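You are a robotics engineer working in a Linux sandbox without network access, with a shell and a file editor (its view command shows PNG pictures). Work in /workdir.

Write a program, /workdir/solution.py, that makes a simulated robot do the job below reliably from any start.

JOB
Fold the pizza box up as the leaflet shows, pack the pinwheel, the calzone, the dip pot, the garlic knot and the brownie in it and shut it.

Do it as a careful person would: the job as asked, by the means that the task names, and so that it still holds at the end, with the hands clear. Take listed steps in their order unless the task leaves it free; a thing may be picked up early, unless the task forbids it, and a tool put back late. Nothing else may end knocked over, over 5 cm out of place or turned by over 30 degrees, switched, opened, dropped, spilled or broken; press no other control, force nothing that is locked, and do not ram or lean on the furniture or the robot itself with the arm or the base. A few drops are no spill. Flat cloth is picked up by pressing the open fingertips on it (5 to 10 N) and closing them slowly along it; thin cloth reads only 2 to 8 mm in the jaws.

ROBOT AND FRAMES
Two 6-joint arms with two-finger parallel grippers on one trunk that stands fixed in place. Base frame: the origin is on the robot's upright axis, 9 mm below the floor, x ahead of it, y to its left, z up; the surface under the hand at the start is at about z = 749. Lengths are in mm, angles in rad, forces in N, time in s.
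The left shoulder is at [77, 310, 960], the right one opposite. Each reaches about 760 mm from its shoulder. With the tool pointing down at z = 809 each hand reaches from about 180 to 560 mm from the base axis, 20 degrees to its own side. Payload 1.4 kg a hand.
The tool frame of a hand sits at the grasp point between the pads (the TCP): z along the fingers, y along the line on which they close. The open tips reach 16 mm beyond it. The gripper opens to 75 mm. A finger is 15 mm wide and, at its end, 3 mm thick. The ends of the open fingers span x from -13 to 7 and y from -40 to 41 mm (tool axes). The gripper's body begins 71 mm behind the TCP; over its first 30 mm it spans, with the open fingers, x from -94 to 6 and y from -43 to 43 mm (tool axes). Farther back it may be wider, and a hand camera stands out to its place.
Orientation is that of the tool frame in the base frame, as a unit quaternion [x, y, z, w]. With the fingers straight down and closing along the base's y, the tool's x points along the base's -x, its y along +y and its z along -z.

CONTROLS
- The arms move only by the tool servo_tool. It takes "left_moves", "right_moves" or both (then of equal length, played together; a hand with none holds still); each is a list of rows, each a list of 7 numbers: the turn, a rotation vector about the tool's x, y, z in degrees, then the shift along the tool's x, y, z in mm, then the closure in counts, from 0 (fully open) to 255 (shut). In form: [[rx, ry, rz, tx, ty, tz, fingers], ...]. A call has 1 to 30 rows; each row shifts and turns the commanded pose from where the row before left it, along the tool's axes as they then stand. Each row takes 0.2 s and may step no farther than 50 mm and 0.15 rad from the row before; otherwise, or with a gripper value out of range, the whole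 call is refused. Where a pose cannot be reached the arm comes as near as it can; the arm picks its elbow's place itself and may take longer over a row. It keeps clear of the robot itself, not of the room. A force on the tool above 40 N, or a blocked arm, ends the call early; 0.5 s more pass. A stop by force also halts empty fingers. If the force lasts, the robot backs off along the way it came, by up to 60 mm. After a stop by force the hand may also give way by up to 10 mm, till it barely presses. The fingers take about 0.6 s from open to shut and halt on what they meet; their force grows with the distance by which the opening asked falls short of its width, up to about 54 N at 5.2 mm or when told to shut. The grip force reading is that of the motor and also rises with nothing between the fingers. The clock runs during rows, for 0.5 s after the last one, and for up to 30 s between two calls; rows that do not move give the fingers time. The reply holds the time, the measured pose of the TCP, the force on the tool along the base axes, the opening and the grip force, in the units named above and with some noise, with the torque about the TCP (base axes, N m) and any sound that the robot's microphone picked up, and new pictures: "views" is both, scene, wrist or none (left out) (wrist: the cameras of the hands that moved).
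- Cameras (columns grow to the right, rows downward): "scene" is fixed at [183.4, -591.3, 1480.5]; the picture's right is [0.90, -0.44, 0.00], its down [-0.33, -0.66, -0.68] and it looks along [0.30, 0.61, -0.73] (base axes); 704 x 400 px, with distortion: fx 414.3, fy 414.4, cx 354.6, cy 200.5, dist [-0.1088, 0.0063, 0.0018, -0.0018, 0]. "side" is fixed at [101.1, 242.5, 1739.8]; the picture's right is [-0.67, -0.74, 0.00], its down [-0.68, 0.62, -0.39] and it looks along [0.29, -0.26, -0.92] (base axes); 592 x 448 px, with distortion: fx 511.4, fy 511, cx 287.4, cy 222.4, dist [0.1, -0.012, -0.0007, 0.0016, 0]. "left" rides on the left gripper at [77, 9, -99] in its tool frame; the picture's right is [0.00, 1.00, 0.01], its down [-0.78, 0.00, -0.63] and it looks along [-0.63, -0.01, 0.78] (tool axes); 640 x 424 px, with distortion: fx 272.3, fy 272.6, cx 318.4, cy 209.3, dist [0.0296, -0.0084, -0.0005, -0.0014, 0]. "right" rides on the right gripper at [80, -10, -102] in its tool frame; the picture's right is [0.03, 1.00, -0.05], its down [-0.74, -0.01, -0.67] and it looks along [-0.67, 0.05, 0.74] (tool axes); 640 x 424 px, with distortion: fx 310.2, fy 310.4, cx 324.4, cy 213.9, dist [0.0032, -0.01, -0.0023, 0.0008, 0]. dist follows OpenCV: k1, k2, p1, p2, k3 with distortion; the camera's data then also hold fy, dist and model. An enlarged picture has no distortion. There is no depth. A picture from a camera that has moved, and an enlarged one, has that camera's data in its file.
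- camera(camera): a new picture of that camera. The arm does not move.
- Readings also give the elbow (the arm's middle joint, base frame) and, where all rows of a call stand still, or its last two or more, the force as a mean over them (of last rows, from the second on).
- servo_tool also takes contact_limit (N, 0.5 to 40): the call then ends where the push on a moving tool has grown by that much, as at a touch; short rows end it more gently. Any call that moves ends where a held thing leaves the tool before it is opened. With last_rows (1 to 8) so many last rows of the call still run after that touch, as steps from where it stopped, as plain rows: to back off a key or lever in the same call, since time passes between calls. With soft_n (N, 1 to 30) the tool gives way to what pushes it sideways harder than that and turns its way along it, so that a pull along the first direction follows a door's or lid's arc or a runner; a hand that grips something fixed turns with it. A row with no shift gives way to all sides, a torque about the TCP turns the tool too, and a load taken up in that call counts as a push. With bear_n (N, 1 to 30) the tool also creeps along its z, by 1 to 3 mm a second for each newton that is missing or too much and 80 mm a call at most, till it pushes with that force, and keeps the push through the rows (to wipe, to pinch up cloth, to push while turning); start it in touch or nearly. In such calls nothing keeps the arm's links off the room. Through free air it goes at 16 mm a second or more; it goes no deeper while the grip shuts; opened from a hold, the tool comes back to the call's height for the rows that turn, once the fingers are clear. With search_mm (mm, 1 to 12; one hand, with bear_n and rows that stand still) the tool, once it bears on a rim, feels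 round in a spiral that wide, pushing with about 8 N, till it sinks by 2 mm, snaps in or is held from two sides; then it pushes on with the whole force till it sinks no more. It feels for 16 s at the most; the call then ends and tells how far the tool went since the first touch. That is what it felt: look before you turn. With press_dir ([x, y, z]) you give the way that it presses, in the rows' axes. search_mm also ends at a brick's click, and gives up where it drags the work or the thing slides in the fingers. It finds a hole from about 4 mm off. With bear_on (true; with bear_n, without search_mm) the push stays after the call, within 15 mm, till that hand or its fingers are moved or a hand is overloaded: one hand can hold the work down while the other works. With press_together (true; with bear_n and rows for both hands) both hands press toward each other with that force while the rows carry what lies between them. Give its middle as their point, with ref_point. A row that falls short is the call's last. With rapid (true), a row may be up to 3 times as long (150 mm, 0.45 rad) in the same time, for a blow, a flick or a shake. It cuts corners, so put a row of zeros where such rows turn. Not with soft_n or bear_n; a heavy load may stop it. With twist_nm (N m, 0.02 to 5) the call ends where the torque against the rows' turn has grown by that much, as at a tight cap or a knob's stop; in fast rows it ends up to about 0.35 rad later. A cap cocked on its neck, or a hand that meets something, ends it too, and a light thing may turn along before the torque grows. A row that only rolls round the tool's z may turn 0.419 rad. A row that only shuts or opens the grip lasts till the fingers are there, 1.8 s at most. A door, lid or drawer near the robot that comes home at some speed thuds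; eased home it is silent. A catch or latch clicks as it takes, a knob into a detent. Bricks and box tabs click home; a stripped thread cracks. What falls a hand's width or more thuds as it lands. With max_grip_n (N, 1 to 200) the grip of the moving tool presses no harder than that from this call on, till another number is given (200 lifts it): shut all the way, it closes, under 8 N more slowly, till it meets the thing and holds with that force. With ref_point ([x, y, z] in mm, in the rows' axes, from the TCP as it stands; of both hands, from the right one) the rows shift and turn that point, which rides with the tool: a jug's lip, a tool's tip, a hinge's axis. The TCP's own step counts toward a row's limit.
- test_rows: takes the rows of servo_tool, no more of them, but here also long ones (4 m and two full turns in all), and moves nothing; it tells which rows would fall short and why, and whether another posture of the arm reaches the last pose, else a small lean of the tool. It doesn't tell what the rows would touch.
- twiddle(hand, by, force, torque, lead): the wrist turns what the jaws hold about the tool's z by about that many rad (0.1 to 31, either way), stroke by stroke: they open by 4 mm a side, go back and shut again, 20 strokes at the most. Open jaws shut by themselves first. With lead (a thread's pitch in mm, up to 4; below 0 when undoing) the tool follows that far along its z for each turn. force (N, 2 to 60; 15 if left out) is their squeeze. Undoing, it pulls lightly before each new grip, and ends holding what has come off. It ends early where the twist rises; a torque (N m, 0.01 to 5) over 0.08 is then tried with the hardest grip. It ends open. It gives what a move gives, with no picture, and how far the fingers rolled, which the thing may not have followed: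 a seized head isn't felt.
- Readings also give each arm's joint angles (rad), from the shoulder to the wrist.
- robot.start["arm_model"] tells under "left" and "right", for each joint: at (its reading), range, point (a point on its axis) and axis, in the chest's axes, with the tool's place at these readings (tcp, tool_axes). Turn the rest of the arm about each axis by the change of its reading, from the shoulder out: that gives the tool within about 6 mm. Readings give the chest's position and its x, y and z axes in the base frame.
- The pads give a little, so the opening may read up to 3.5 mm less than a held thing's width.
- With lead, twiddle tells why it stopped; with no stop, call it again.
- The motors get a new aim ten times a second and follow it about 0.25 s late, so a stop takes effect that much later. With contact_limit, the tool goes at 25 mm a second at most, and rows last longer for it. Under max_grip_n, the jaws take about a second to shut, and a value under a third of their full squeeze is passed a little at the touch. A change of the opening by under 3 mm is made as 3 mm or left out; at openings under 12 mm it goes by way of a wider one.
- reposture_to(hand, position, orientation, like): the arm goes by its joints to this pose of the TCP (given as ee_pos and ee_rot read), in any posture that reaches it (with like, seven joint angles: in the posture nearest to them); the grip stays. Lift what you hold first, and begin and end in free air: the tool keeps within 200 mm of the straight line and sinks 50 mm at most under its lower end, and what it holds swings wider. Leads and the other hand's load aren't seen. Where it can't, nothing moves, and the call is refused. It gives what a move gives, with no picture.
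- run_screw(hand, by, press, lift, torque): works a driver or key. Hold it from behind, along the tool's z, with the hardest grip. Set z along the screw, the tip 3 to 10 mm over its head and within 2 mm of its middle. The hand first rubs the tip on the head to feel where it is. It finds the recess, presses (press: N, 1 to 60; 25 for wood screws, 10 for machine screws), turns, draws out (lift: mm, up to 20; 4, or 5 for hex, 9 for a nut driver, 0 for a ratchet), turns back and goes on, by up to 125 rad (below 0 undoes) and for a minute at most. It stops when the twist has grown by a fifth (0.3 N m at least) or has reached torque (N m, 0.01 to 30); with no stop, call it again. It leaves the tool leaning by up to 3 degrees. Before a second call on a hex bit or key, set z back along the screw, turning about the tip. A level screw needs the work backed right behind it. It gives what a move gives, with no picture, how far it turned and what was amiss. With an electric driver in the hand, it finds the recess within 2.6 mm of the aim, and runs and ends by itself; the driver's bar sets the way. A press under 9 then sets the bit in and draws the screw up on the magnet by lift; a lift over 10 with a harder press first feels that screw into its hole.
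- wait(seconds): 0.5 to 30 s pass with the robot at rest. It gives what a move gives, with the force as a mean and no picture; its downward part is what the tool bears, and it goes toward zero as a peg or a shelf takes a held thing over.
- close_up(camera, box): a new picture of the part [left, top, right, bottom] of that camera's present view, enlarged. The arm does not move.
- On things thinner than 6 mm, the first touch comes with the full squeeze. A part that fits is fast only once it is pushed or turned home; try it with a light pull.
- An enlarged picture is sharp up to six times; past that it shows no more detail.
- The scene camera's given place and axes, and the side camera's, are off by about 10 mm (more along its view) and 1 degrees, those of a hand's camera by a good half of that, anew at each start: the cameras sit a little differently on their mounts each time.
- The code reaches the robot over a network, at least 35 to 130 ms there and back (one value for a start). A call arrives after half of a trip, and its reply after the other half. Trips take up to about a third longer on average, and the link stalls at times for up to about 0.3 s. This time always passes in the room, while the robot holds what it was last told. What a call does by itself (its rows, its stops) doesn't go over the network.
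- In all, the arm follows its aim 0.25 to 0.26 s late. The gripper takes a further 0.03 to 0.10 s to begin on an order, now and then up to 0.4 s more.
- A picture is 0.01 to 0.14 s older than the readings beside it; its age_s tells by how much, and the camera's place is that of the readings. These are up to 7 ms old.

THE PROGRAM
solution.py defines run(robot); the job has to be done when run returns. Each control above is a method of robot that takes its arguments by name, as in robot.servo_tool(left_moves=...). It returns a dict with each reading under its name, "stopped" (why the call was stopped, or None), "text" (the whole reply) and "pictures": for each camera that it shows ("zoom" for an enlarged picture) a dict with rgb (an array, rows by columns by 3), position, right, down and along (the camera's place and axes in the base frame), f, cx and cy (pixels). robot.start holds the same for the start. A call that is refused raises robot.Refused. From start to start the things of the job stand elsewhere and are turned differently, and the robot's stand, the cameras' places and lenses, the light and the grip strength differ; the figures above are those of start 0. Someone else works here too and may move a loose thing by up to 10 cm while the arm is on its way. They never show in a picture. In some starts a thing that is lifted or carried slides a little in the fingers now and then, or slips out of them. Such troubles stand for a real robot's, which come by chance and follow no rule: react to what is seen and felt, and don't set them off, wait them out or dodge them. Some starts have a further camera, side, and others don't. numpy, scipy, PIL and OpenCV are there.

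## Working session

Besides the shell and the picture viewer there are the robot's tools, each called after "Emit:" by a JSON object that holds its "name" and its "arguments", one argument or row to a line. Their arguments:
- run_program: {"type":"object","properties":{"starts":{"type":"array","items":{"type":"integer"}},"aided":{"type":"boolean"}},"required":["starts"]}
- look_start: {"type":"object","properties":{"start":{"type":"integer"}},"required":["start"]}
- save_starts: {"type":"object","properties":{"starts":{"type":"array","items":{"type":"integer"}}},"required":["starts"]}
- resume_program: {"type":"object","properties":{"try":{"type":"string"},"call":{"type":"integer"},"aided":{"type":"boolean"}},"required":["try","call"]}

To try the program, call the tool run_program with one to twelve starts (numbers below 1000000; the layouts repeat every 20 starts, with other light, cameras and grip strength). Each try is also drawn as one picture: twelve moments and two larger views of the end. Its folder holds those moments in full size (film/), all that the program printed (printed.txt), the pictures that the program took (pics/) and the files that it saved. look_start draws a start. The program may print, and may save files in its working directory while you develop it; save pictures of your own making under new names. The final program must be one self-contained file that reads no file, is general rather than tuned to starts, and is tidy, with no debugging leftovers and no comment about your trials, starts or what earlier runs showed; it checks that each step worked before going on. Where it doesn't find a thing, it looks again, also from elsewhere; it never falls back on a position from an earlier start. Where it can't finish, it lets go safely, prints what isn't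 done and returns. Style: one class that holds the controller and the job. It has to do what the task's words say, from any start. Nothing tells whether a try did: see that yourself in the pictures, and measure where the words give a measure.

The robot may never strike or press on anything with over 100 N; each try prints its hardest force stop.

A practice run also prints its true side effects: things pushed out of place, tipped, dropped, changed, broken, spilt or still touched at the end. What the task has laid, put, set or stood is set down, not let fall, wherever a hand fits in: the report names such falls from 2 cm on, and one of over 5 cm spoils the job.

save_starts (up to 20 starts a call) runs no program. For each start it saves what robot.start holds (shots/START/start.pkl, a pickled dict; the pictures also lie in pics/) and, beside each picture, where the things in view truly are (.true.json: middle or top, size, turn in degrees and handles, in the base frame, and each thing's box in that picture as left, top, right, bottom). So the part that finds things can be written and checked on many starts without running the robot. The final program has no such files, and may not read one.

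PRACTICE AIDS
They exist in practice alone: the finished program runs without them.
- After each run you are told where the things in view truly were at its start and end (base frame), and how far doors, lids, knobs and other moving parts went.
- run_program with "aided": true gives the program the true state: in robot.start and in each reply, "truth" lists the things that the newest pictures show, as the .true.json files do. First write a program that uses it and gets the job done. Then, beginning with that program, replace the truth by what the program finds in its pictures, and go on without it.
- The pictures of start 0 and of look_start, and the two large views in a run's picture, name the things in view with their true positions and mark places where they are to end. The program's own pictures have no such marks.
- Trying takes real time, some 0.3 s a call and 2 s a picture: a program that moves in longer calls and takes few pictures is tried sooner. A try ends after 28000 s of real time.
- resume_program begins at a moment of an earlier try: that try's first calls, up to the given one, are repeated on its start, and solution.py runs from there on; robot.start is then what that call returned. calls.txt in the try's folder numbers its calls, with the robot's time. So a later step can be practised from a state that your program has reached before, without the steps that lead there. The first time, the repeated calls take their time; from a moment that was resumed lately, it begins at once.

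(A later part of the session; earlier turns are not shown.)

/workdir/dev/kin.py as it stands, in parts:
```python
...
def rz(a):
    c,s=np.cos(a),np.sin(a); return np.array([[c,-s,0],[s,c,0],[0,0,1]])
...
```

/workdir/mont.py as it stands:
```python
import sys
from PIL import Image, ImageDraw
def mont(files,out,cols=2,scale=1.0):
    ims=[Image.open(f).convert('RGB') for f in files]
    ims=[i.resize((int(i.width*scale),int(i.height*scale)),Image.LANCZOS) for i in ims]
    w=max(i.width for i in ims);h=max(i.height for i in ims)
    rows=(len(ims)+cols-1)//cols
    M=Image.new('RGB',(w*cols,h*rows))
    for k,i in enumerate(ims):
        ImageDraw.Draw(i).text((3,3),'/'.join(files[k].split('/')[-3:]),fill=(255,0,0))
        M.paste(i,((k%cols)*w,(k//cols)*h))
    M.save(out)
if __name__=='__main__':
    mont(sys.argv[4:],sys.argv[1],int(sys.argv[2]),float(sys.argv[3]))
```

```bash
cd /workdir; head -50 runs/004_start7/printed.txt | cut -c1-220; python3 mont.py pics/m1.png 3 0.9 runs/004_start7/pics/0{14,15,16,17,18,19,20,21,22,23,24,25}_*.png
```

```text
1  t 3.2 real 2.9 left at [ 250.5  519.5 1001. ] err [ 0.5 -0.5  1. ] [ 0.8 -0.9  1. ] dq [-0.  -1.   0.8 -1.  -0.  -1. ] F [-4.6, -5.6, -4.7] 
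1  t 3.2 real 2.9 right at [ 253.2 -562.9 1001. ] err [ 3.2 -2.9  1. ] [-2.2 -0.6 -0.9] dq [ 0.4 -0.9  0.8 -2.   0.9  1.3] F [-4.4, 5.8, -3.8] 
clock: 3.2
left_ee_pos: [250.5, 519.5, 1001.0]
left_ee_rot: [-0.009, 1.0, 0.007, 0.008]
left_contact_force: [-4.6, -5.6, -4.7]
left_torque: [0.06, -0.09, 0.09]
left_gripper_width: 75.0
left_gripper_force: 0.1
left_joint angles: [-0.754, 0.173, 0.0, 1.552, 1.396, 1.571, -0.737]
left_elbow: [108.0, 344.9, 1219.9]
right_ee_pos: [253.2, -562.9, 1001.0]
right_ee_rot: [0.303, 0.953, -0.017, 0.011]
right_contact_force: [-4.4, 5.8, -3.8]
right_torque: [-0.13, -0.1, -0.05]
right_gripper_width: 75.0
right_gripper_force: 0.1
right_joint angles: [-0.892, 0.347, 0.0, 1.328, 1.429, 1.587, -0.276]
right_elbow: [129.0, -385.0, 1207.9]
left joints allow a turn about the tool's z of: [1.222, -2.967]
right joints allow a turn about the tool's z of: [2.443, -1.745]
chest position: [-0.1, 0.1, 960.0]
chest axes: [[1.0, 0.0, 0.0], [0.0, 1.0, 0.0], [0.0, 0.0, 1.0]]
2  t 4.0 real 0.7 left at [ 250.2  519.7 1000.9] err [ 0.2 -0.3  0.9] [ 0.7 -0.7  0.7] dq [ 0.1 -0.9  0.7 -0.8 -0.  -0.7] F [-5.0, -5.0, -4.4] 
2  t 4.0 real 0.7 right at [ 250.6 -560.6 1002. ] err [ 0.6 -0.6  2. ] [-1.4 -0.  -0.5] dq [ 0.3 -0.9  0.7 -0.9  0.9  0.9] F [-5.0, 7.7, -4.8] 
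3  t 4.9 real 0.7 left at [ 250.2  519.7 1000.9] err [ 0.2 -0.3  0.9] [ 0.7 -0.7  0.7] dq [ 0.1 -0.9  0.7 -0.8 -0.  -0.7] F [-4.2, -5.6, -4.5] 
3  t 4.9 real 0.7 right at [ 250.6 -560.6 1002. ] err [ 0.6 -0.6  2. ] [-1.4 -0.  -0.5] dq [ 0.3 -0.9  0.7 -0.9  0.9  0.9] F [-4.8, 6.3, -4.7] 
dict_keys(['stopped', 'text', 'taken', 'truth', 'pictures']) taken 0.669342041015625
14 cal t 11.2 real 4.7 right at [ 431.3 -143.9  803.1] err [ 2.  -0.6  8.6] [ 0.5 -0.2  0.7] dq [-0.5 -0.9 -0.9  1.7 -0.8 -1.1] F [1.0, -0.7, 2.8] 
17 cal t 18.1 real 6.6 right at [395.2  80.7 858.2] err [ 1.8 -3.2  8.4] [-0.4 -0.5 -0.6] dq [-0.2 -0.8 -0.5  1.1  0.6  0.4] F [2.7, 1.4, 2.4] 
20 cal t 24.7 real 5.2 right at [330.9 -72.8 801.3] err [-2.   5.3  8.2] [0.8 0.  1. ] dq [ 0.5 -1.1 -0.6  1.2 -0.8 -0.4] F [-0.4, 0.8, 3.7] 
23 cal t 31.4 real 5.4 right at [419.2 -85.9 905.1] err [2.4 1.5 5.4] [ 1.6 -1.1 -1. ] dq [-0.4 -1.3  0.7 -1.2 -0.7  0.5] F [-8.3, -5.4, -1.8] 
26 cal t 35.3 real 3.3 right at [431.7 -78.1 815.8] err [-3.6  4.4 10.9] [0.8 0.1 1.2] dq [ 0.5 -1.5 -0.1  1.2 -0.8 -0.5] F [-1.1, -0.8, 3.0] 
29 cal t 38.6 real 3.1 right at [ 414.4 -109.6  843.8] err [ 0.3  1.2 10.7] [ 1.1  0.2 -0.7] dq [-0.2 -1.  -1.1  1.8 -0.8  0.6] F [0.2, 1.1, 3.2] 
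32 cal t 41.6 real 2.5 right at [ 360.1 -212.3  844.5] err [ 1.2 -0.2  5. ] [-0.9 -0.2  0.1] dq [ 0.4 -0.4 -1.   1.7  0.9 -0.2] F [-0.9, 1.4, 3.0] 
33 cal t 45.0 real 3.6 right at [ 373.2 -185.8  807.5] err [-0.4  0.2  7.5] [0.8 0.1 0.5] dq [-0.1 -1.2 -0.2  1.  -0.8 -0.7] F [-0.4, -0.4, 2.0] 
34 cal t 48.6 real 4.0 right at [340.1  80.5 877.1] err [-3.5  0.2  8.9] [ 0.9  0.3 -0.3] dq [ 0.1 -1.4  0.3  0.6 -0.8  0.6] F [0.5, 1.8, 1.8] 
35 cal t 53.7 real 4.7 right at [ 500.  -158.5  816.5] err [ 3.2 -1.4 12.8] [-0.8 -1.2  1. ] dq [ 0.2 -1.1 -1.2  1.3  1.1 -0.9] F [0.4, 0.7, 3.9] 
36 cal t 56.9 real 3.1 right at [458.    5.1 832.8] err [ 1.9 -1.4 11.1] [-0.7 -1.1 -0.6] dq [ 0.1 -1.2 -0.5  1.2  1.2  0.5] F [1.2, 1.4, 3.7] 
37 cal t 60.6 real 3.3 right at [ 261.4 -114.3  805.3] err [-0.3  1.6  6.7] [ 0.5  0.3 -0.8] dq [-0.3 -0.9 -0.7  1.4 -0.7  0.5] F [-0.1, -0.4, 2.0] 
38 cal t 64.8 real 4.3 right at [476.8 -15.2 843. ] err [-0.9  0.8 15.1] [-0.4 -1.  -0.3] dq [ 0.5 -1.6 -0.4  1.4  1.1  0.5] F [-0.2, 0.9, 1.8] 
39 cal t 69.0 real 3.7 right at [ 415.9 -231.1  890.3] err [ 4.9  5.5 -7.7] [0.9 0.1 1. ] dq [ 0.4  1.3 -0.6 -1.2 -0.8 -0.9] F [8.2, 4.0, -0.7] 
40  t 71.7 real 2.3 right at [ 250.3 -523.9 1003.7] err [ 0.3 -3.9  3.7] [-3.  -0.7 -1.5] dq [ 0.3 -1.5  0.9 -1.9  1.7  1.8] F [-4.7, 4.3, -3.9] 
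41 cal t 76.5 real 4.6 left at [392.1  16.5 901.4] err [-1.6 -3.3  5.5] [-2.  -0.2  0.9] dq [ 0.1 -1.6  1.3 -1.1  1.2 -0.8] F [-10.2, 8.9, -1.7] 
44 cal t 82.0 real 5.1 left at [ 302.4 -101.2  807.3] err [-1.  -2.1 10.4] [-0.4  1.  -0.8] dq [ 0.3 -1.  -1.1  2.   1.4  0.7] F [1.2, 0.4, 1.5] 
47 cal t 85.3 real 3.0 left at [271.3  -6.3 817.2] err [1.3 0.9 5.5] [ 0.5 -1.2 -0.6] dq [-0.3 -1.  -0.3  0.9 -1.2  0.3] F [-0.8, 0.3, 2.5] 
50 cal t 89.2 real 3.8 left at [265.3 181.4 880.6] err [-4.6 -5.   2.5] [-0.9  0.9  0.8] dq [-0.4 -0.  -0.6  1.3  1.3 -1.2] F [1.6, -4.1, 1.3] 
53 cal t 93.4 real 3.8 left at [393.8 176.5 803.7] err [-0.9 -0.3  6.5] [ 0.9 -0.6 -0.9] dq [-0.6 -1.2 -0.   0.9 -1.   0.5] F [-0.1, 0.0, 2.8] 
56 cal t 99.4 real 5.6 left at [354.1 -75.7 863.2] err [ 4.7  3.  13.6] [ 0.5 -1.   1.7] dq [ 0.2 -1.1 -1.2  1.9 -1.4 -0.9] F [-0.4, -0.1, 1.6] 
59 cal t 102.6 real 3.1 left at [376.6 123.5 890.6] err [ 7.5  0.4 -9.1] [ 0.9 -0.8 -0.5] dq [ 0.   1.7 -0.5 -1.4 -1.   0.7] F [8.4, -3.1, -0.6] Traceback (most recent call last):
  File "/workdir/mont.py", line 14, in <module>
    mont(sys.argv[4:],sys.argv[1],int(sys.argv[2]),float(sys.argv[3]))
    ~~~~^^^^^^^^^^^^^^^^^^^^^^^^^^^^^^^^^^^^^^^^^^^^^^^^^^^^^^^^^^^^^^
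  File "/workdir/mont.py", line 4, in mont
    ims=[Image.open(f).convert('RGB') for f in files]
         ~~~~~~~~~~^^^
    fp = builtins.open(filename, "rb")
FileNotFoundError: [Errno 2] No such file or directory: 'runs/004_start7/pics/016_*.png'
```

View /workdir/pics/m1.png

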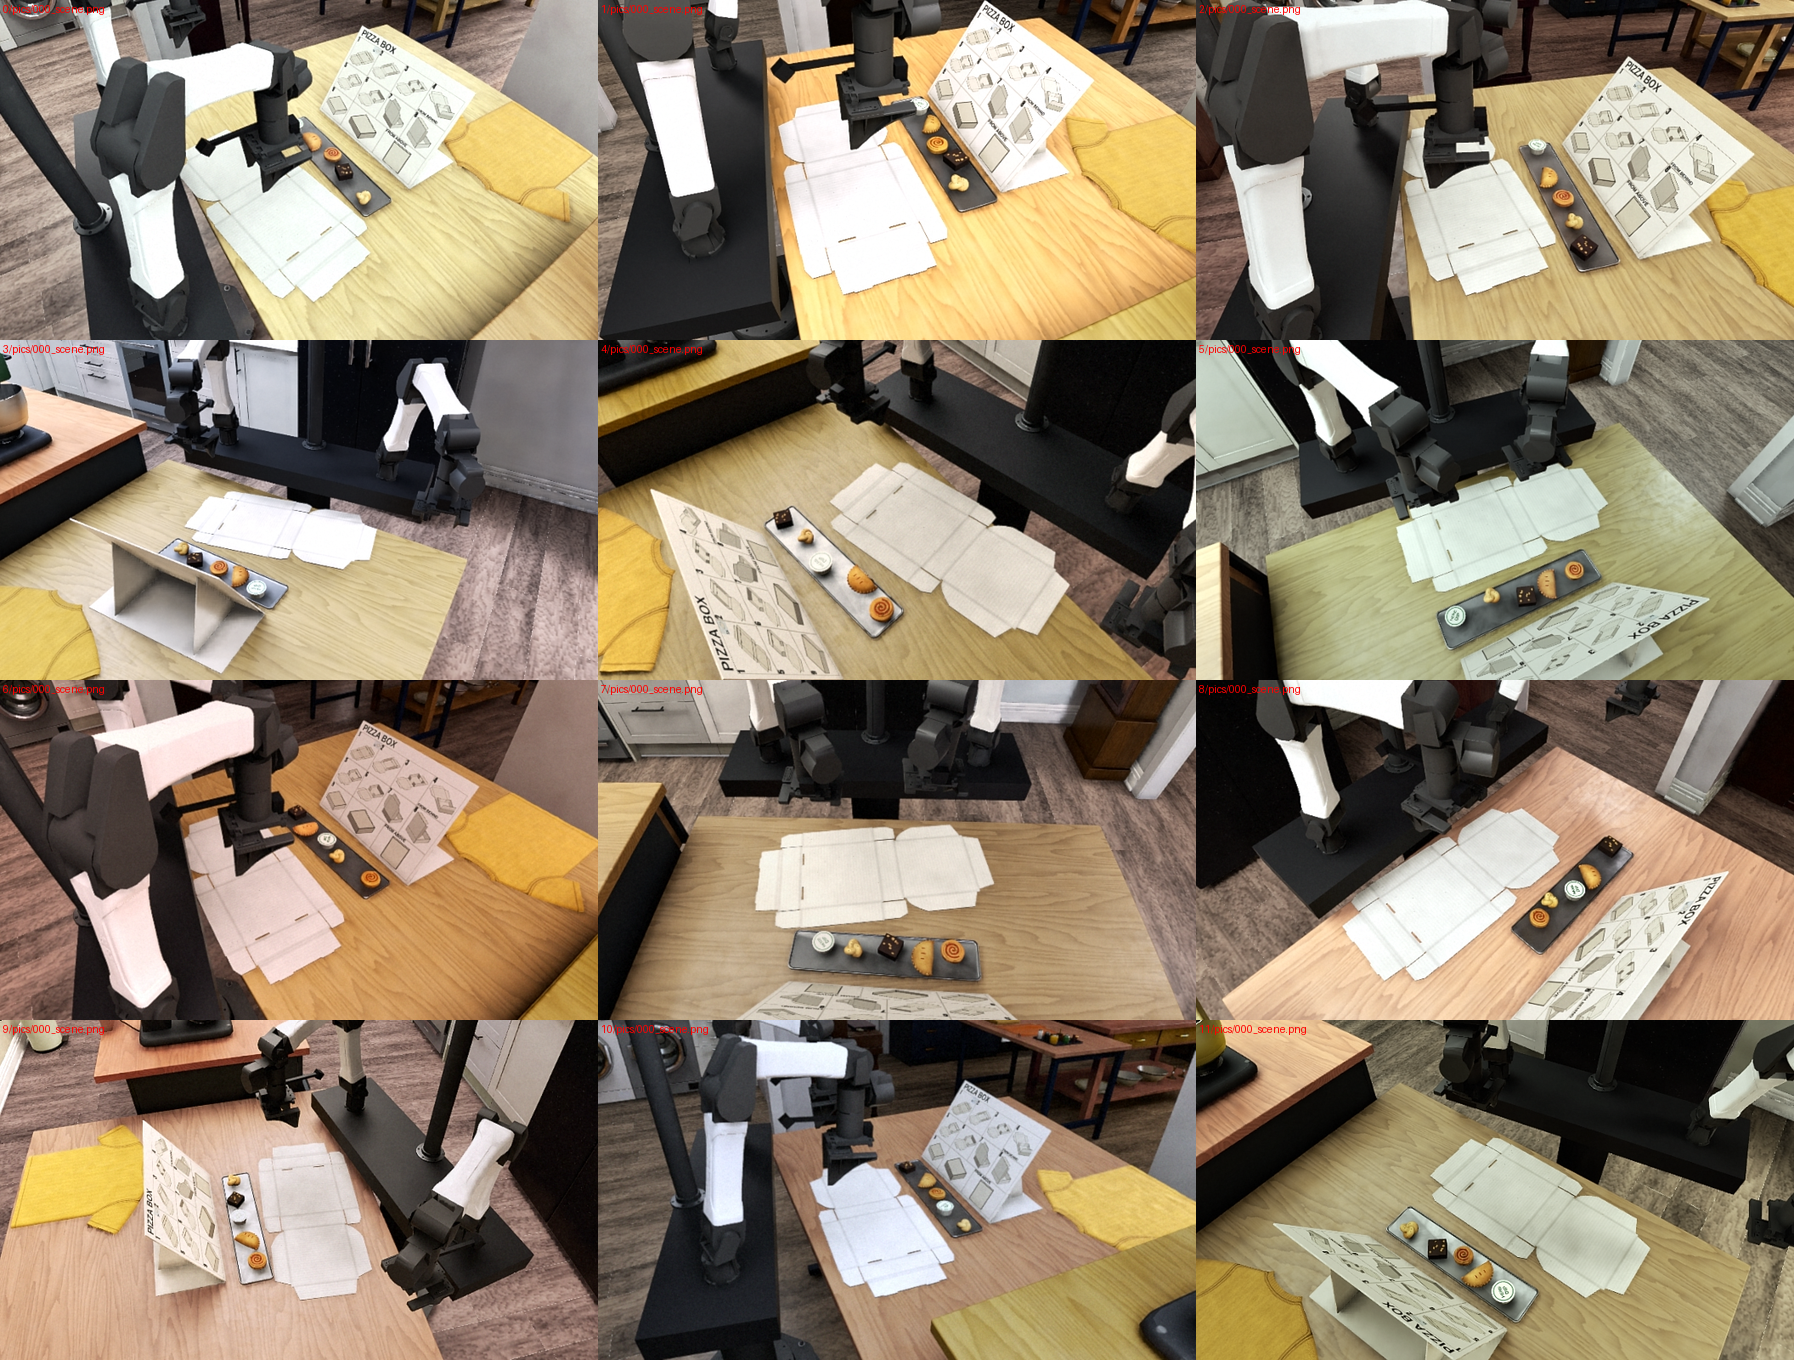

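```bash
cd /workdir; ls runs/004_start7/pics/*.png | xargs -n1 basename | tr '\n' ' '; ls runs/004_start7; python3 mont.py pics/m3.png 3 0.8 $(ls runs/004_start7/pics/*.png | sed -n 15,26p)
```

```text
000_left.png 000_right.png 000_scene.png 000_side.png 004_side.png 006_scene.png 007_zoom.png 008_zoom.png 009_zoom.png 010_zoom.png 011_zoom.png 012_zoom.png 013_zoom.png 014_zoom.png 015_right.png 017_zoom.png 018_zoom.png 019_right.png 021_zoom.png 022_zoom.png 023_right.png 025_zoom.png 026_zoom.png 027_right.png 029_zoom.png 030_zoom.png 031_right.png 032_zoom.png 033_zoom.png 034_right.png 036_zoom.png 037_zoom.png 038_right.png 039_right.png 041_right.png 042_right.png 044_right.png 045_right.png 047_right.png 048_right.png 051_left.png 053_zoom.png 054_zoom.png 055_left.png 057_zoom.png 058_zoom.png 059_left.png 060_zoom.png 061_zoom.png 062_left.png 064_zoom.png 065_zoom.png 066_left.png 067_zoom.png 068_zoom.png 069_left.png 071_zoom.png 072_zoom.png 073_left.png 074_left.png 076_left.png 077_left.png 079_left.png 080_left.png 082_left.png 083_left.png calls.txt
film
film.png
log.pkl
pics
printed.txt
solution.py
```

View /workdir/pics/m3.png

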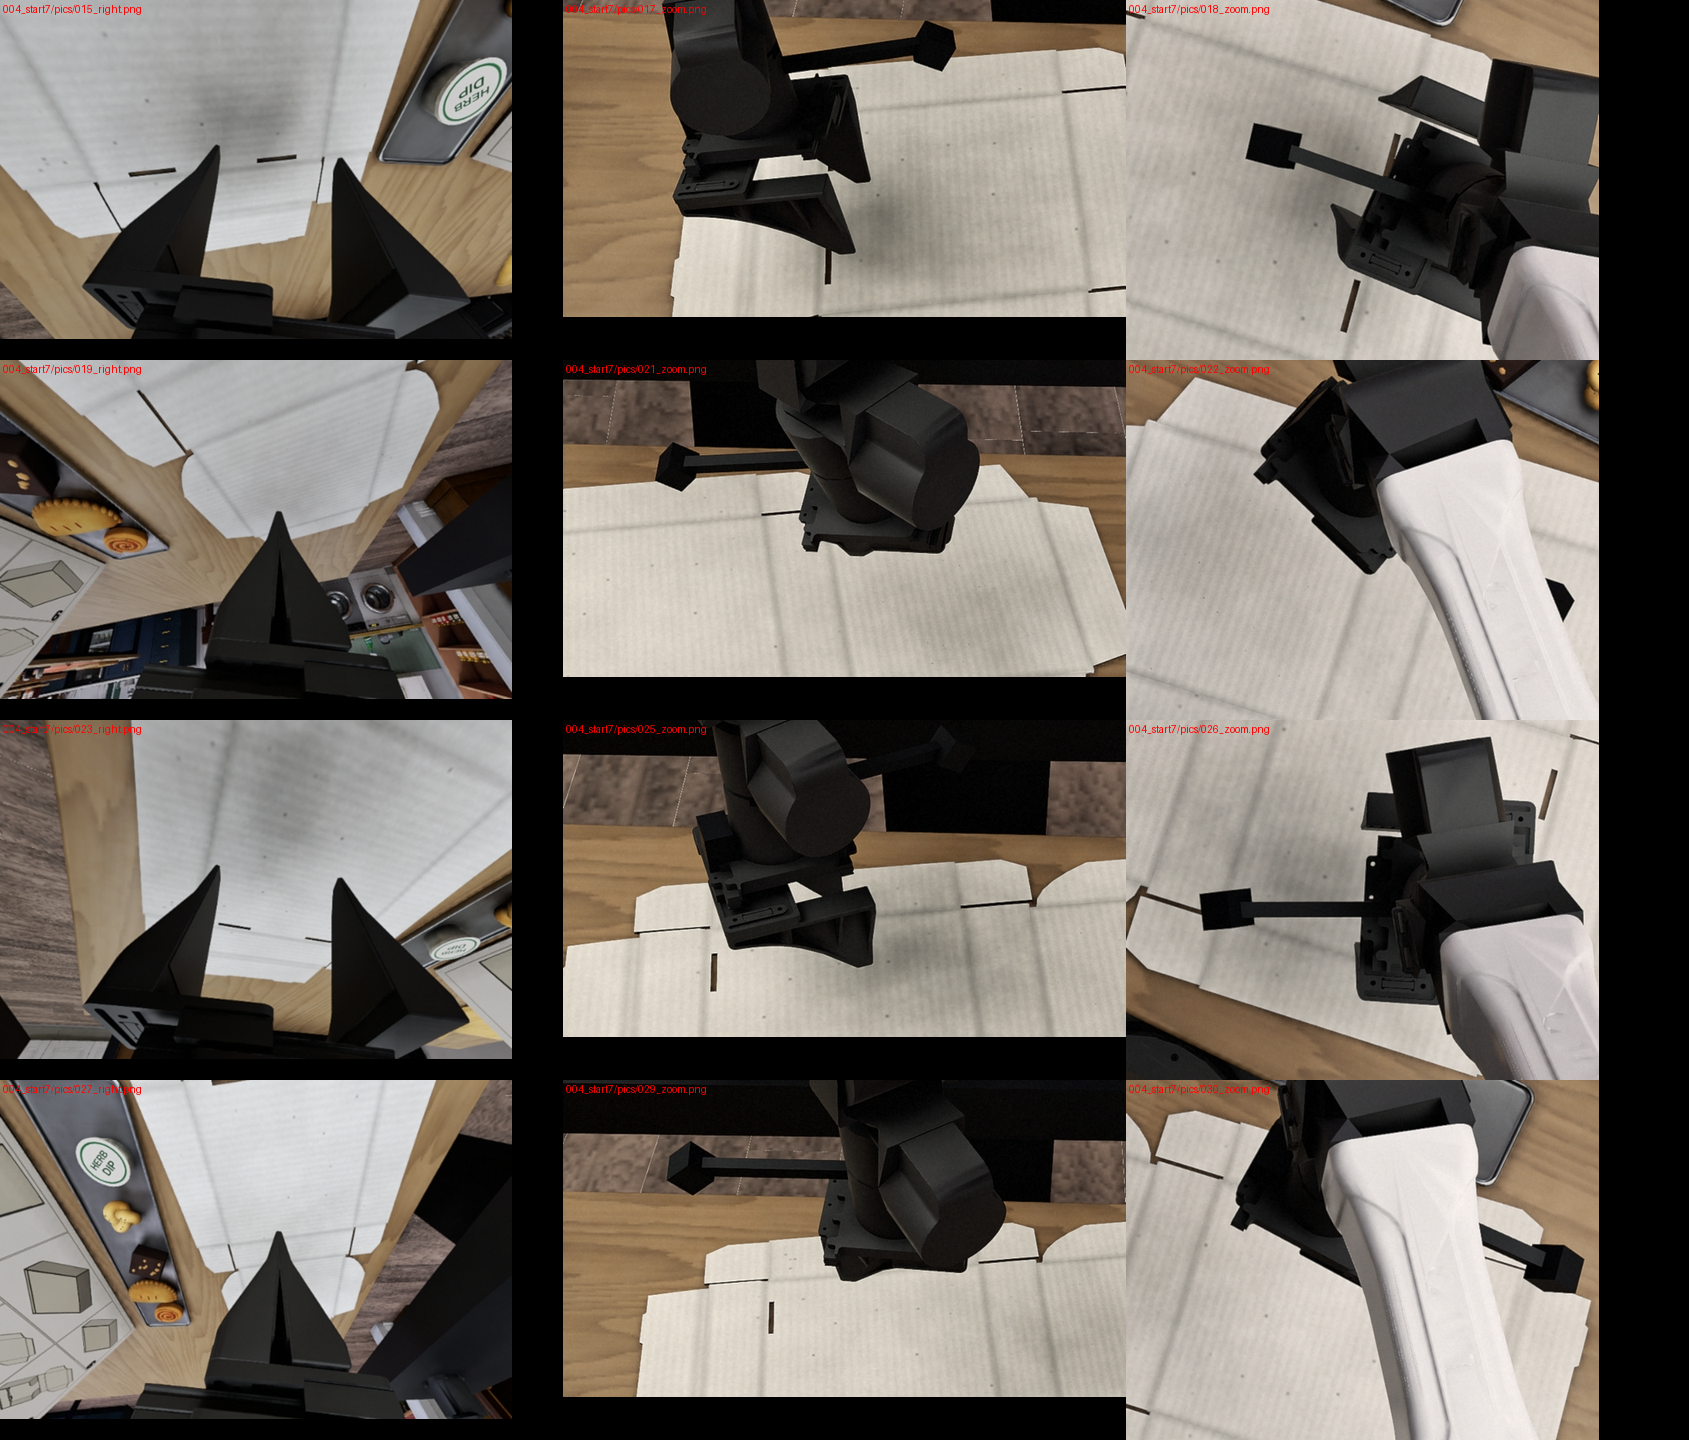

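```bash
cd /workdir/dev; cat > util.py <<'E'
import pickle,json,glob,cv2,numpy as np,os
from kin import *
np.set_printoptions(precision=2,suppress=True,linewidth=200)
def load(run):
    d=glob.glob(f'/workdir/runs/{run}*')[0]
    log=pickle.load(open(d+'/log.pkl','rb'))
    fs=[f for f in sorted(glob.glob(d+'/pics/*.png'),key=lambda f:int(os.path.basename(f).split('_')[0])) if '/000_' not in f]
    for e in log:
        for k,p in e['pictures'].items():
            f=next(f for f in fs if f.endswith(k+'.png')); fs.remove(f)
            p['rgb']=cv2.imread(f)[:,:,::-1].copy(); p['file']=f
    return log
def proj(c,P):
    d=np.asarray(P,float)-c['position']; z=d@np.array(c['along']); x=d@np.array(c['right'])/z; y=d@np.array(c['down'])/z
    if 'dist' in c:
        k1,k2,p1,p2,k3=c['dist']; r=x*x+y*y; k=1+k1*r+k2*r*r
        x,y=x*k+2*p1*x*y+p2*(r+2*x*x),y*k+p1*(r+2*y*y)+2*p2*x*y
    return np.stack([c['cx']+c['f']*x,c['cy']+c.get('fy',c['f'])*y],-1)
E
python3 - <<'E'
from util import *
log=load('004')
C=np.array([386,-83,741.]);B=rz(np.radians(7.25))
S=3
X,Y=np.meshgrid(np.arange(170,-170,-1/S),np.arange(420,-240,-1/S),indexing='ij')
P=np.stack([X,Y,0*X],-1)@B.T+C
out=np.zeros(X.shape+(3,),np.uint8)
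for e in log[5:13]:
    c=e['pictures']['zoom']; uv=proj(c,P).astype(np.float32)
    im=cv2.remap(c['rgb'],uv[...,0],uv[...,1],cv2.INTER_CUBIC); m=(uv[...,0]>2)&(uv[...,0]<588)&(uv[...,1]>2)&(uv[...,1]<444)
    out[m]=im[m]
cv2.imwrite('../pics/blank.png',out[:,:,::-1])
E
```

```text
(no output)
```

View /workdir/pics/blank.png

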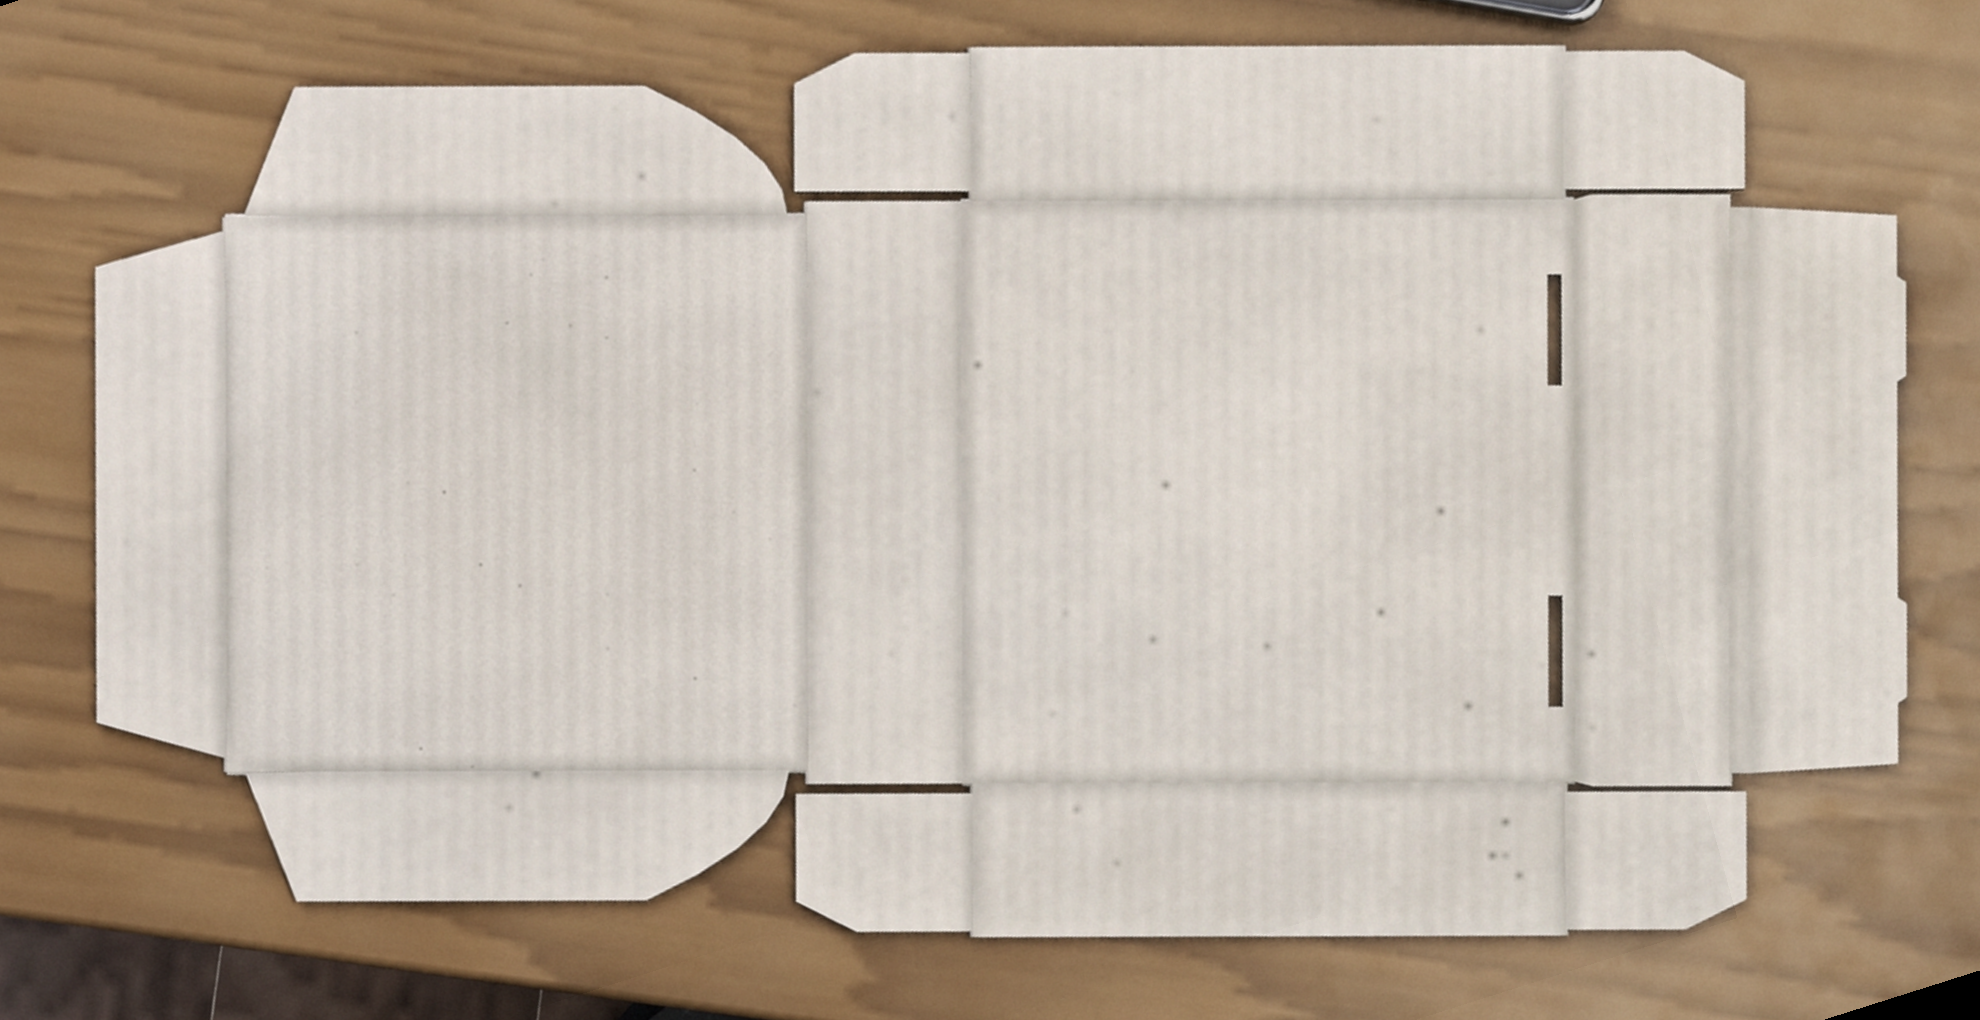

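```bash
cd /workdir/dev; cat > fit0.py <<'E'
from util import *
from scipy.optimize import least_squares
from scipy.ndimage import map_coordinates
half=[(0,-207.8),(36,-207.8),(37.5,-210.8),(69,-210.8),(70.5,-207.8),(90.5,-207.8),(93.5,-159.5),(93.5,-152.6),(97.7,-152.6),(97.7,-107),(96.5,-101.5),(96.5,-98.2),(99.5,-98.2),(99.5,-157.6),(135.2,-157.6),(145.3,-137.6),(145.3,-98.2),(147.3,-98.2),(147.3,98.2),(145.3,98.2),(145.3,136.4),(135.2,156.4),(99.5,156.4),(99.5,98.2),(96.4,98.2),(96.4,152.6),(92.4,152.6),(92.4,159),(100.6,160.8),(109.3,166.1),(117.6,175.4),(126.1,188.9),(134.7,205.8),(134.7,321.5),(92.4,338.3),(92.4,345.5),(86.8,345.5),(75.2,387.8),(0,387.8)]
outline=np.array(half[1:-1]+[(-x,y) for x,y in half[-2:0:-1]])
slots=[np.array([(34.8,-97),(34.8,-92.4),(71.4,-92.4),(71.4,-97)]),np.array([(-71.4,-97),(-71.4,-92.4),(-34.8,-92.4),(-34.8,-97)])]
def samples(step=3):
    P=[];N=[];I=[];k=0
    for poly in [outline]+slots:
        for a,b in zip(poly,np.roll(poly,-1,0)):
            L=np.linalg.norm(b-a); t=(b-a)/L; k+=1
            if L<4: continue
            n=max(1,int((L-3)/step))
            for s in (np.linspace(2,L-2,n) if n>1 else [L/2]): P.append([*(a+t*s),0]);N.append([t[1],-t[0],0]);I.append(k)
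    return np.array(P),np.array(N),np.array(I)
P0,N0,I0=samples()
def camof(c,p,R): return {**c,'position':p,'right':R[:,0],'down':R[:,1],'along':R[:,2]}
def fit(c,p,R,dbg=None):
    im=c['rgb'].astype(np.float32); H,W=im.shape[:2]
    b=im[...,2]; top=np.percentile(b,93)
    white=np.clip((b/top-0.5)/0.25,0,1); dark=cv2.dilate(cv2.morphologyEx((im.max(2)<0.22*top).astype(np.uint8),cv2.MORPH_OPEN,np.ones((9,9))),np.ones((9,9)))
    def vis(cc,P):
        d=P-cc['position']; z=d@cc['along']; uv=proj(cc,P)
        return uv,(z>20)&(np.linalg.norm(d,axis=1)<1.9*z)&(uv[:,0]>4)&(uv[:,0]<W-5)&(uv[:,1]>4)&(uv[:,1]<H-5)
    wb=cv2.GaussianBlur(white,(0,0),3); best=None
    for a in np.radians(np.mgrid[-8:8.1:1.3,-8:8.1:1.3,-4:4.1:2].reshape(3,-1).T):
        R1=R@Rot.from_rotvec(a).as_matrix(); cc=camof(c,p,R1)
        u,m=vis(cc,(P0-5*N0)[::3]); v,m2=vis(cc,(P0+5*N0)[::3]); m&=m2; u=u[m].astype(int);v=v[m].astype(int)
        s=((wb[u[:,1],u[:,0]]-wb[v[:,1],v[:,0]])*(dark[v[:,1],v[:,0]]==0)).sum()
        if best is None or s>best[0]: best=(s,R1)
    R=best[1]; g=cv2.GaussianBlur(b,(0,0),0.7); p00=p.copy()
    for rng in (14,10,7,4,3,2,2):
        cc=camof(c,p,R); P=P0.copy(); P[((p-P0)*N0).sum(1)>0,2]=SIDEZ
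        uv,m=vis(cc,P); t=proj(cc,P+np.cross([0,0,1],N0)*.5)-uv; n=np.stack([t[:,1],-t[:,0]],1); n/=np.linalg.norm(n,axis=1)[:,None]
        n*=np.sign(((proj(cc,P+N0*.5)-uv)*n).sum(1))[:,None]
        P,uv,n,I=P[m],uv[m],n[m],I0[m]
        s=np.arange(-rng-1,rng+1.01,.5); Q=uv[:,None]+n[:,None]*s[None,:,None]
        pr=map_coordinates(g,[Q[...,1],Q[...,0]],order=3,mode='nearest'); d=pr[:,:-2]-pr[:,2:]; k=d[:,1:-1].argmax(1)+1; r=np.arange(len(k))
        a0,a1,a2=d[r,k-1],d[r,k],d[r,k+1]; off=s[k+1]+.25*(a0-a2)/np.minimum(a0-2*a1+a2,-1e-6)
        ok=(a1>0.05*top)&(a1>=a0)&(a1>=a2); off[~ok]=0; E=uv+n*off[:,None]; Ei=np.clip(E.astype(int),0,[W-1,H-1]); ok&=dark[Ei[:,1],Ei[:,0]]==0
        P,E,n,I=P[ok],E[ok],n[ok],I[ok]
        f=lambda x:np.r_[((proj(camof(c,p+x[:3],R@Rot.from_rotvec(x[3:]/200).as_matrix()),P)-E)*n).sum(1),(p+x[:3]-p00)/30]
        o=least_squares(f,np.zeros(6),loss='cauchy',f_scale=rng/5); x=o.x
        p=p+x[:3];R=R@Rot.from_rotvec(x[3:]/200).as_matrix()
    res=o.fun[:-3]; sd=np.sqrt(np.diag(np.linalg.inv(o.jac.T@o.jac+1e-9*np.eye(6))))*.5
    if dbg:
        v=cv2.resize(c['rgb'][:,:,::-1],None,fx=2,fy=2); 
        for q,e in zip(proj(camof(c,p,R),P),res): cv2.circle(v,tuple(np.round(q*2+.5).astype(int)),1,(0,0,255) if abs(e)>.7 else (0,160,0),-1)
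        cv2.imwrite(dbg,v)
    return p,R,res,sd,(P,E,n,I)
SIDEZ=0
if __name__=='__main__':
    import sys
    log=load(sys.argv[1]); b=[t for e in log for t in e.get('truth',[]) if t['name']=='pizza box'][0]
    C=np.array(b['centre'])+[0,0,1.3];B=rz(np.radians(b['yaw'])); out=[]
    for e in log:
        for h,c in e['pictures'].items():
            if h=='zoom': continue
            p0=B.T@(c['position']-C); R0=B.T@np.stack([c['right'],c['down'],c['along']],1); R0=Rot.from_matrix(R0).as_matrix()
            p,R,res,sd,pts=fit(c,p0,R0,f'../pics/f{e["n"]}.png')
            print(e['n'],h,B@(p-p0),np.degrees(B@Rot.from_matrix(R@R0.T).as_rotvec()),len(res),'in %.2f med %.2f'%((abs(res)<.7).mean(),np.median(abs(res))),sd[:3])
            out.append(dict(h=h,n=e['n'],p=B@p+C,R=B@R,e={k:v for k,v in e.items() if k!='pictures'},c={k:v for k,v in c.items() if k!='rgb'},inl=(abs(res)<.7).mean(),sd=sd,pts=pts,res=res,B=B,C=C))
    pickle.dump(out,open(f'cal{sys.argv[1]}.pkl','wb'))
E
time python3 fit0.py 004
```

```text
4 side [-1.74  0.65 -8.21] [ 0.04  0.21 -0.42] 721 in 0.97 med 0.08 [2.96 1.83 0.51]
5 scene [-9.02 -6.51 -6.39] [ 0.24 -0.4  -0.54] 714 in 0.97 med 0.11 [0.68 1.35 0.71]
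14 right [  7.33   1.01 -12.92] [-1.65  1.37 -1.85] 244 in 1.00 med 0.10 [0.37 0.18 0.12]
17 right [-0.32 -0.89 -7.91] [-3.4   0.31 -1.72] 262 in 0.99 med 0.08 [0.27 0.2  0.21]
20 right [  5.43  -0.13 -14.78] [-2.51  0.32 -1.38] 214 in 0.99 med 0.07 [0.42 0.33 0.33]
23 right [-0.32 -0.05 -5.81] [-2.51 -0.08 -1.66] 349 in 1.00 med 0.06 [0.43 0.23 0.15]
26 right [ 0.67  2.09 -7.19] [-2.23  0.53 -1.49] 219 in 1.00 med 0.08 [0.27 0.18 0.3 ]
29 right [ 1.24 -1.38 -6.55] [-2.16  0.03 -1.84] 284 in 1.00 med 0.07 [0.23 0.12 0.12]
32 right [ 1.25  2.81 -6.39] [-1.63  0.95 -1.74] 549 in 0.99 med 0.11 [0.11 0.08 0.14]
33 right [ 1.64  1.15 -6.79] [-2.08  0.27 -1.32] 254 in 1.00 med 0.10 [0.18 0.13 0.19]
34 right [  4.28  -2.25 -10.55] [-2.6  -1.27 -1.58] 303 in 0.99 med 0.07 [0.3  0.16 0.16]
35 right [ 3.29  2.83 -9.88] [-2.05  0.91 -1.4 ] 187 in 1.00 med 0.05 [0.44 0.28 0.29]
36 right [  3.97   3.2  -12.08] [-2.85  0.57 -1.84] 244 in 1.00 med 0.12 [0.4  0.41 0.28]
37 right [ 4.1  -1.49 -9.12] [-2.67 -0.82 -1.57] 410 in 0.94 med 0.15 [0.1  0.25 0.12]
38 right [-0.63  0.78 -7.34] [-2.6   0.52 -1.64] 285 in 1.00 med 0.08 [0.22 0.19 0.22]
39 right [ 2.66  0.85 -8.69] [-1.67 -0.16 -0.93] 227 in 1.00 med 0.09 [0.65 0.44 0.3 ]
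41 left [-7.13 12.94  1.27] [-2.25  0.03  1.75] 390 in 0.99 med 0.08 [0.43 0.19 0.13]
44 left [-9.04 -3.11  8.25] [-1.2   1.27  0.75] 466 in 0.94 med 0.13 [0.08 0.13 0.13]
47 left [-4.06 -4.78 12.3 ] [-1.2   0.47  1.02] 142 in 0.99 med 0.04 [0.24 0.73 0.33]
50 left [-13.56  -4.64   6.15] [-1.98 -0.5   1.58] 415 in 0.99 med 0.10 [0.2  0.23 0.23]
53 left [-5.13 -9.77 10.53] [-1.83 -0.48  0.98] 179 in 0.99 med 0.11 [0.5  0.39 0.15]
56 left [-8.24 15.   -0.38] [-1.38  0.49  1.15] 343 in 0.99 med 0.07 [0.43 0.34 0.18]
59 left [-12.8    6.7    4.54] [-1.72 -0.5   1.2 ] 487 in 0.98 med 0.15 [0.31 0.25 0.24]
60 left [-9.53 13.75 -0.66] [-1.92  0.5   0.97] 317 in 1.00 med 0.09 [0.58 0.33 0.31]
61 left [-15.29  -2.92   2.5 ] [-1.94  0.16  1.41] 378 in 0.95 med 0.12 [0.1  0.16 0.19]
62 left [-11.93   3.54   9.35] [-1.42  0.09  0.72] 289 in 1.00 med 0.10 [0.4  0.54 0.47]
63 left [-10.78   9.39   3.28] [-2.44 -0.53  1.43] 452 in 0.97 med 0.11 [0.41 0.16 0.19]
64 left [-10.87  -5.29  10.66] [-1.76  0.44  0.73] 398 in 0.98 med 0.09 [0.15 0.16 0.24]
65 left [-10.89  12.58  -2.57] [-1.82  0.66  0.8 ] 307 in 0.95 med 0.10 [0.36 0.33 0.2 ]
66 left [-10.36  -3.76   9.33] [-1.53 -0.4   1.22] 217 in 1.00 med 0.05 [0.46 0.74 0.31]
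real	0m6.695s
user	0m6.679s
sys	0m0.209s
```

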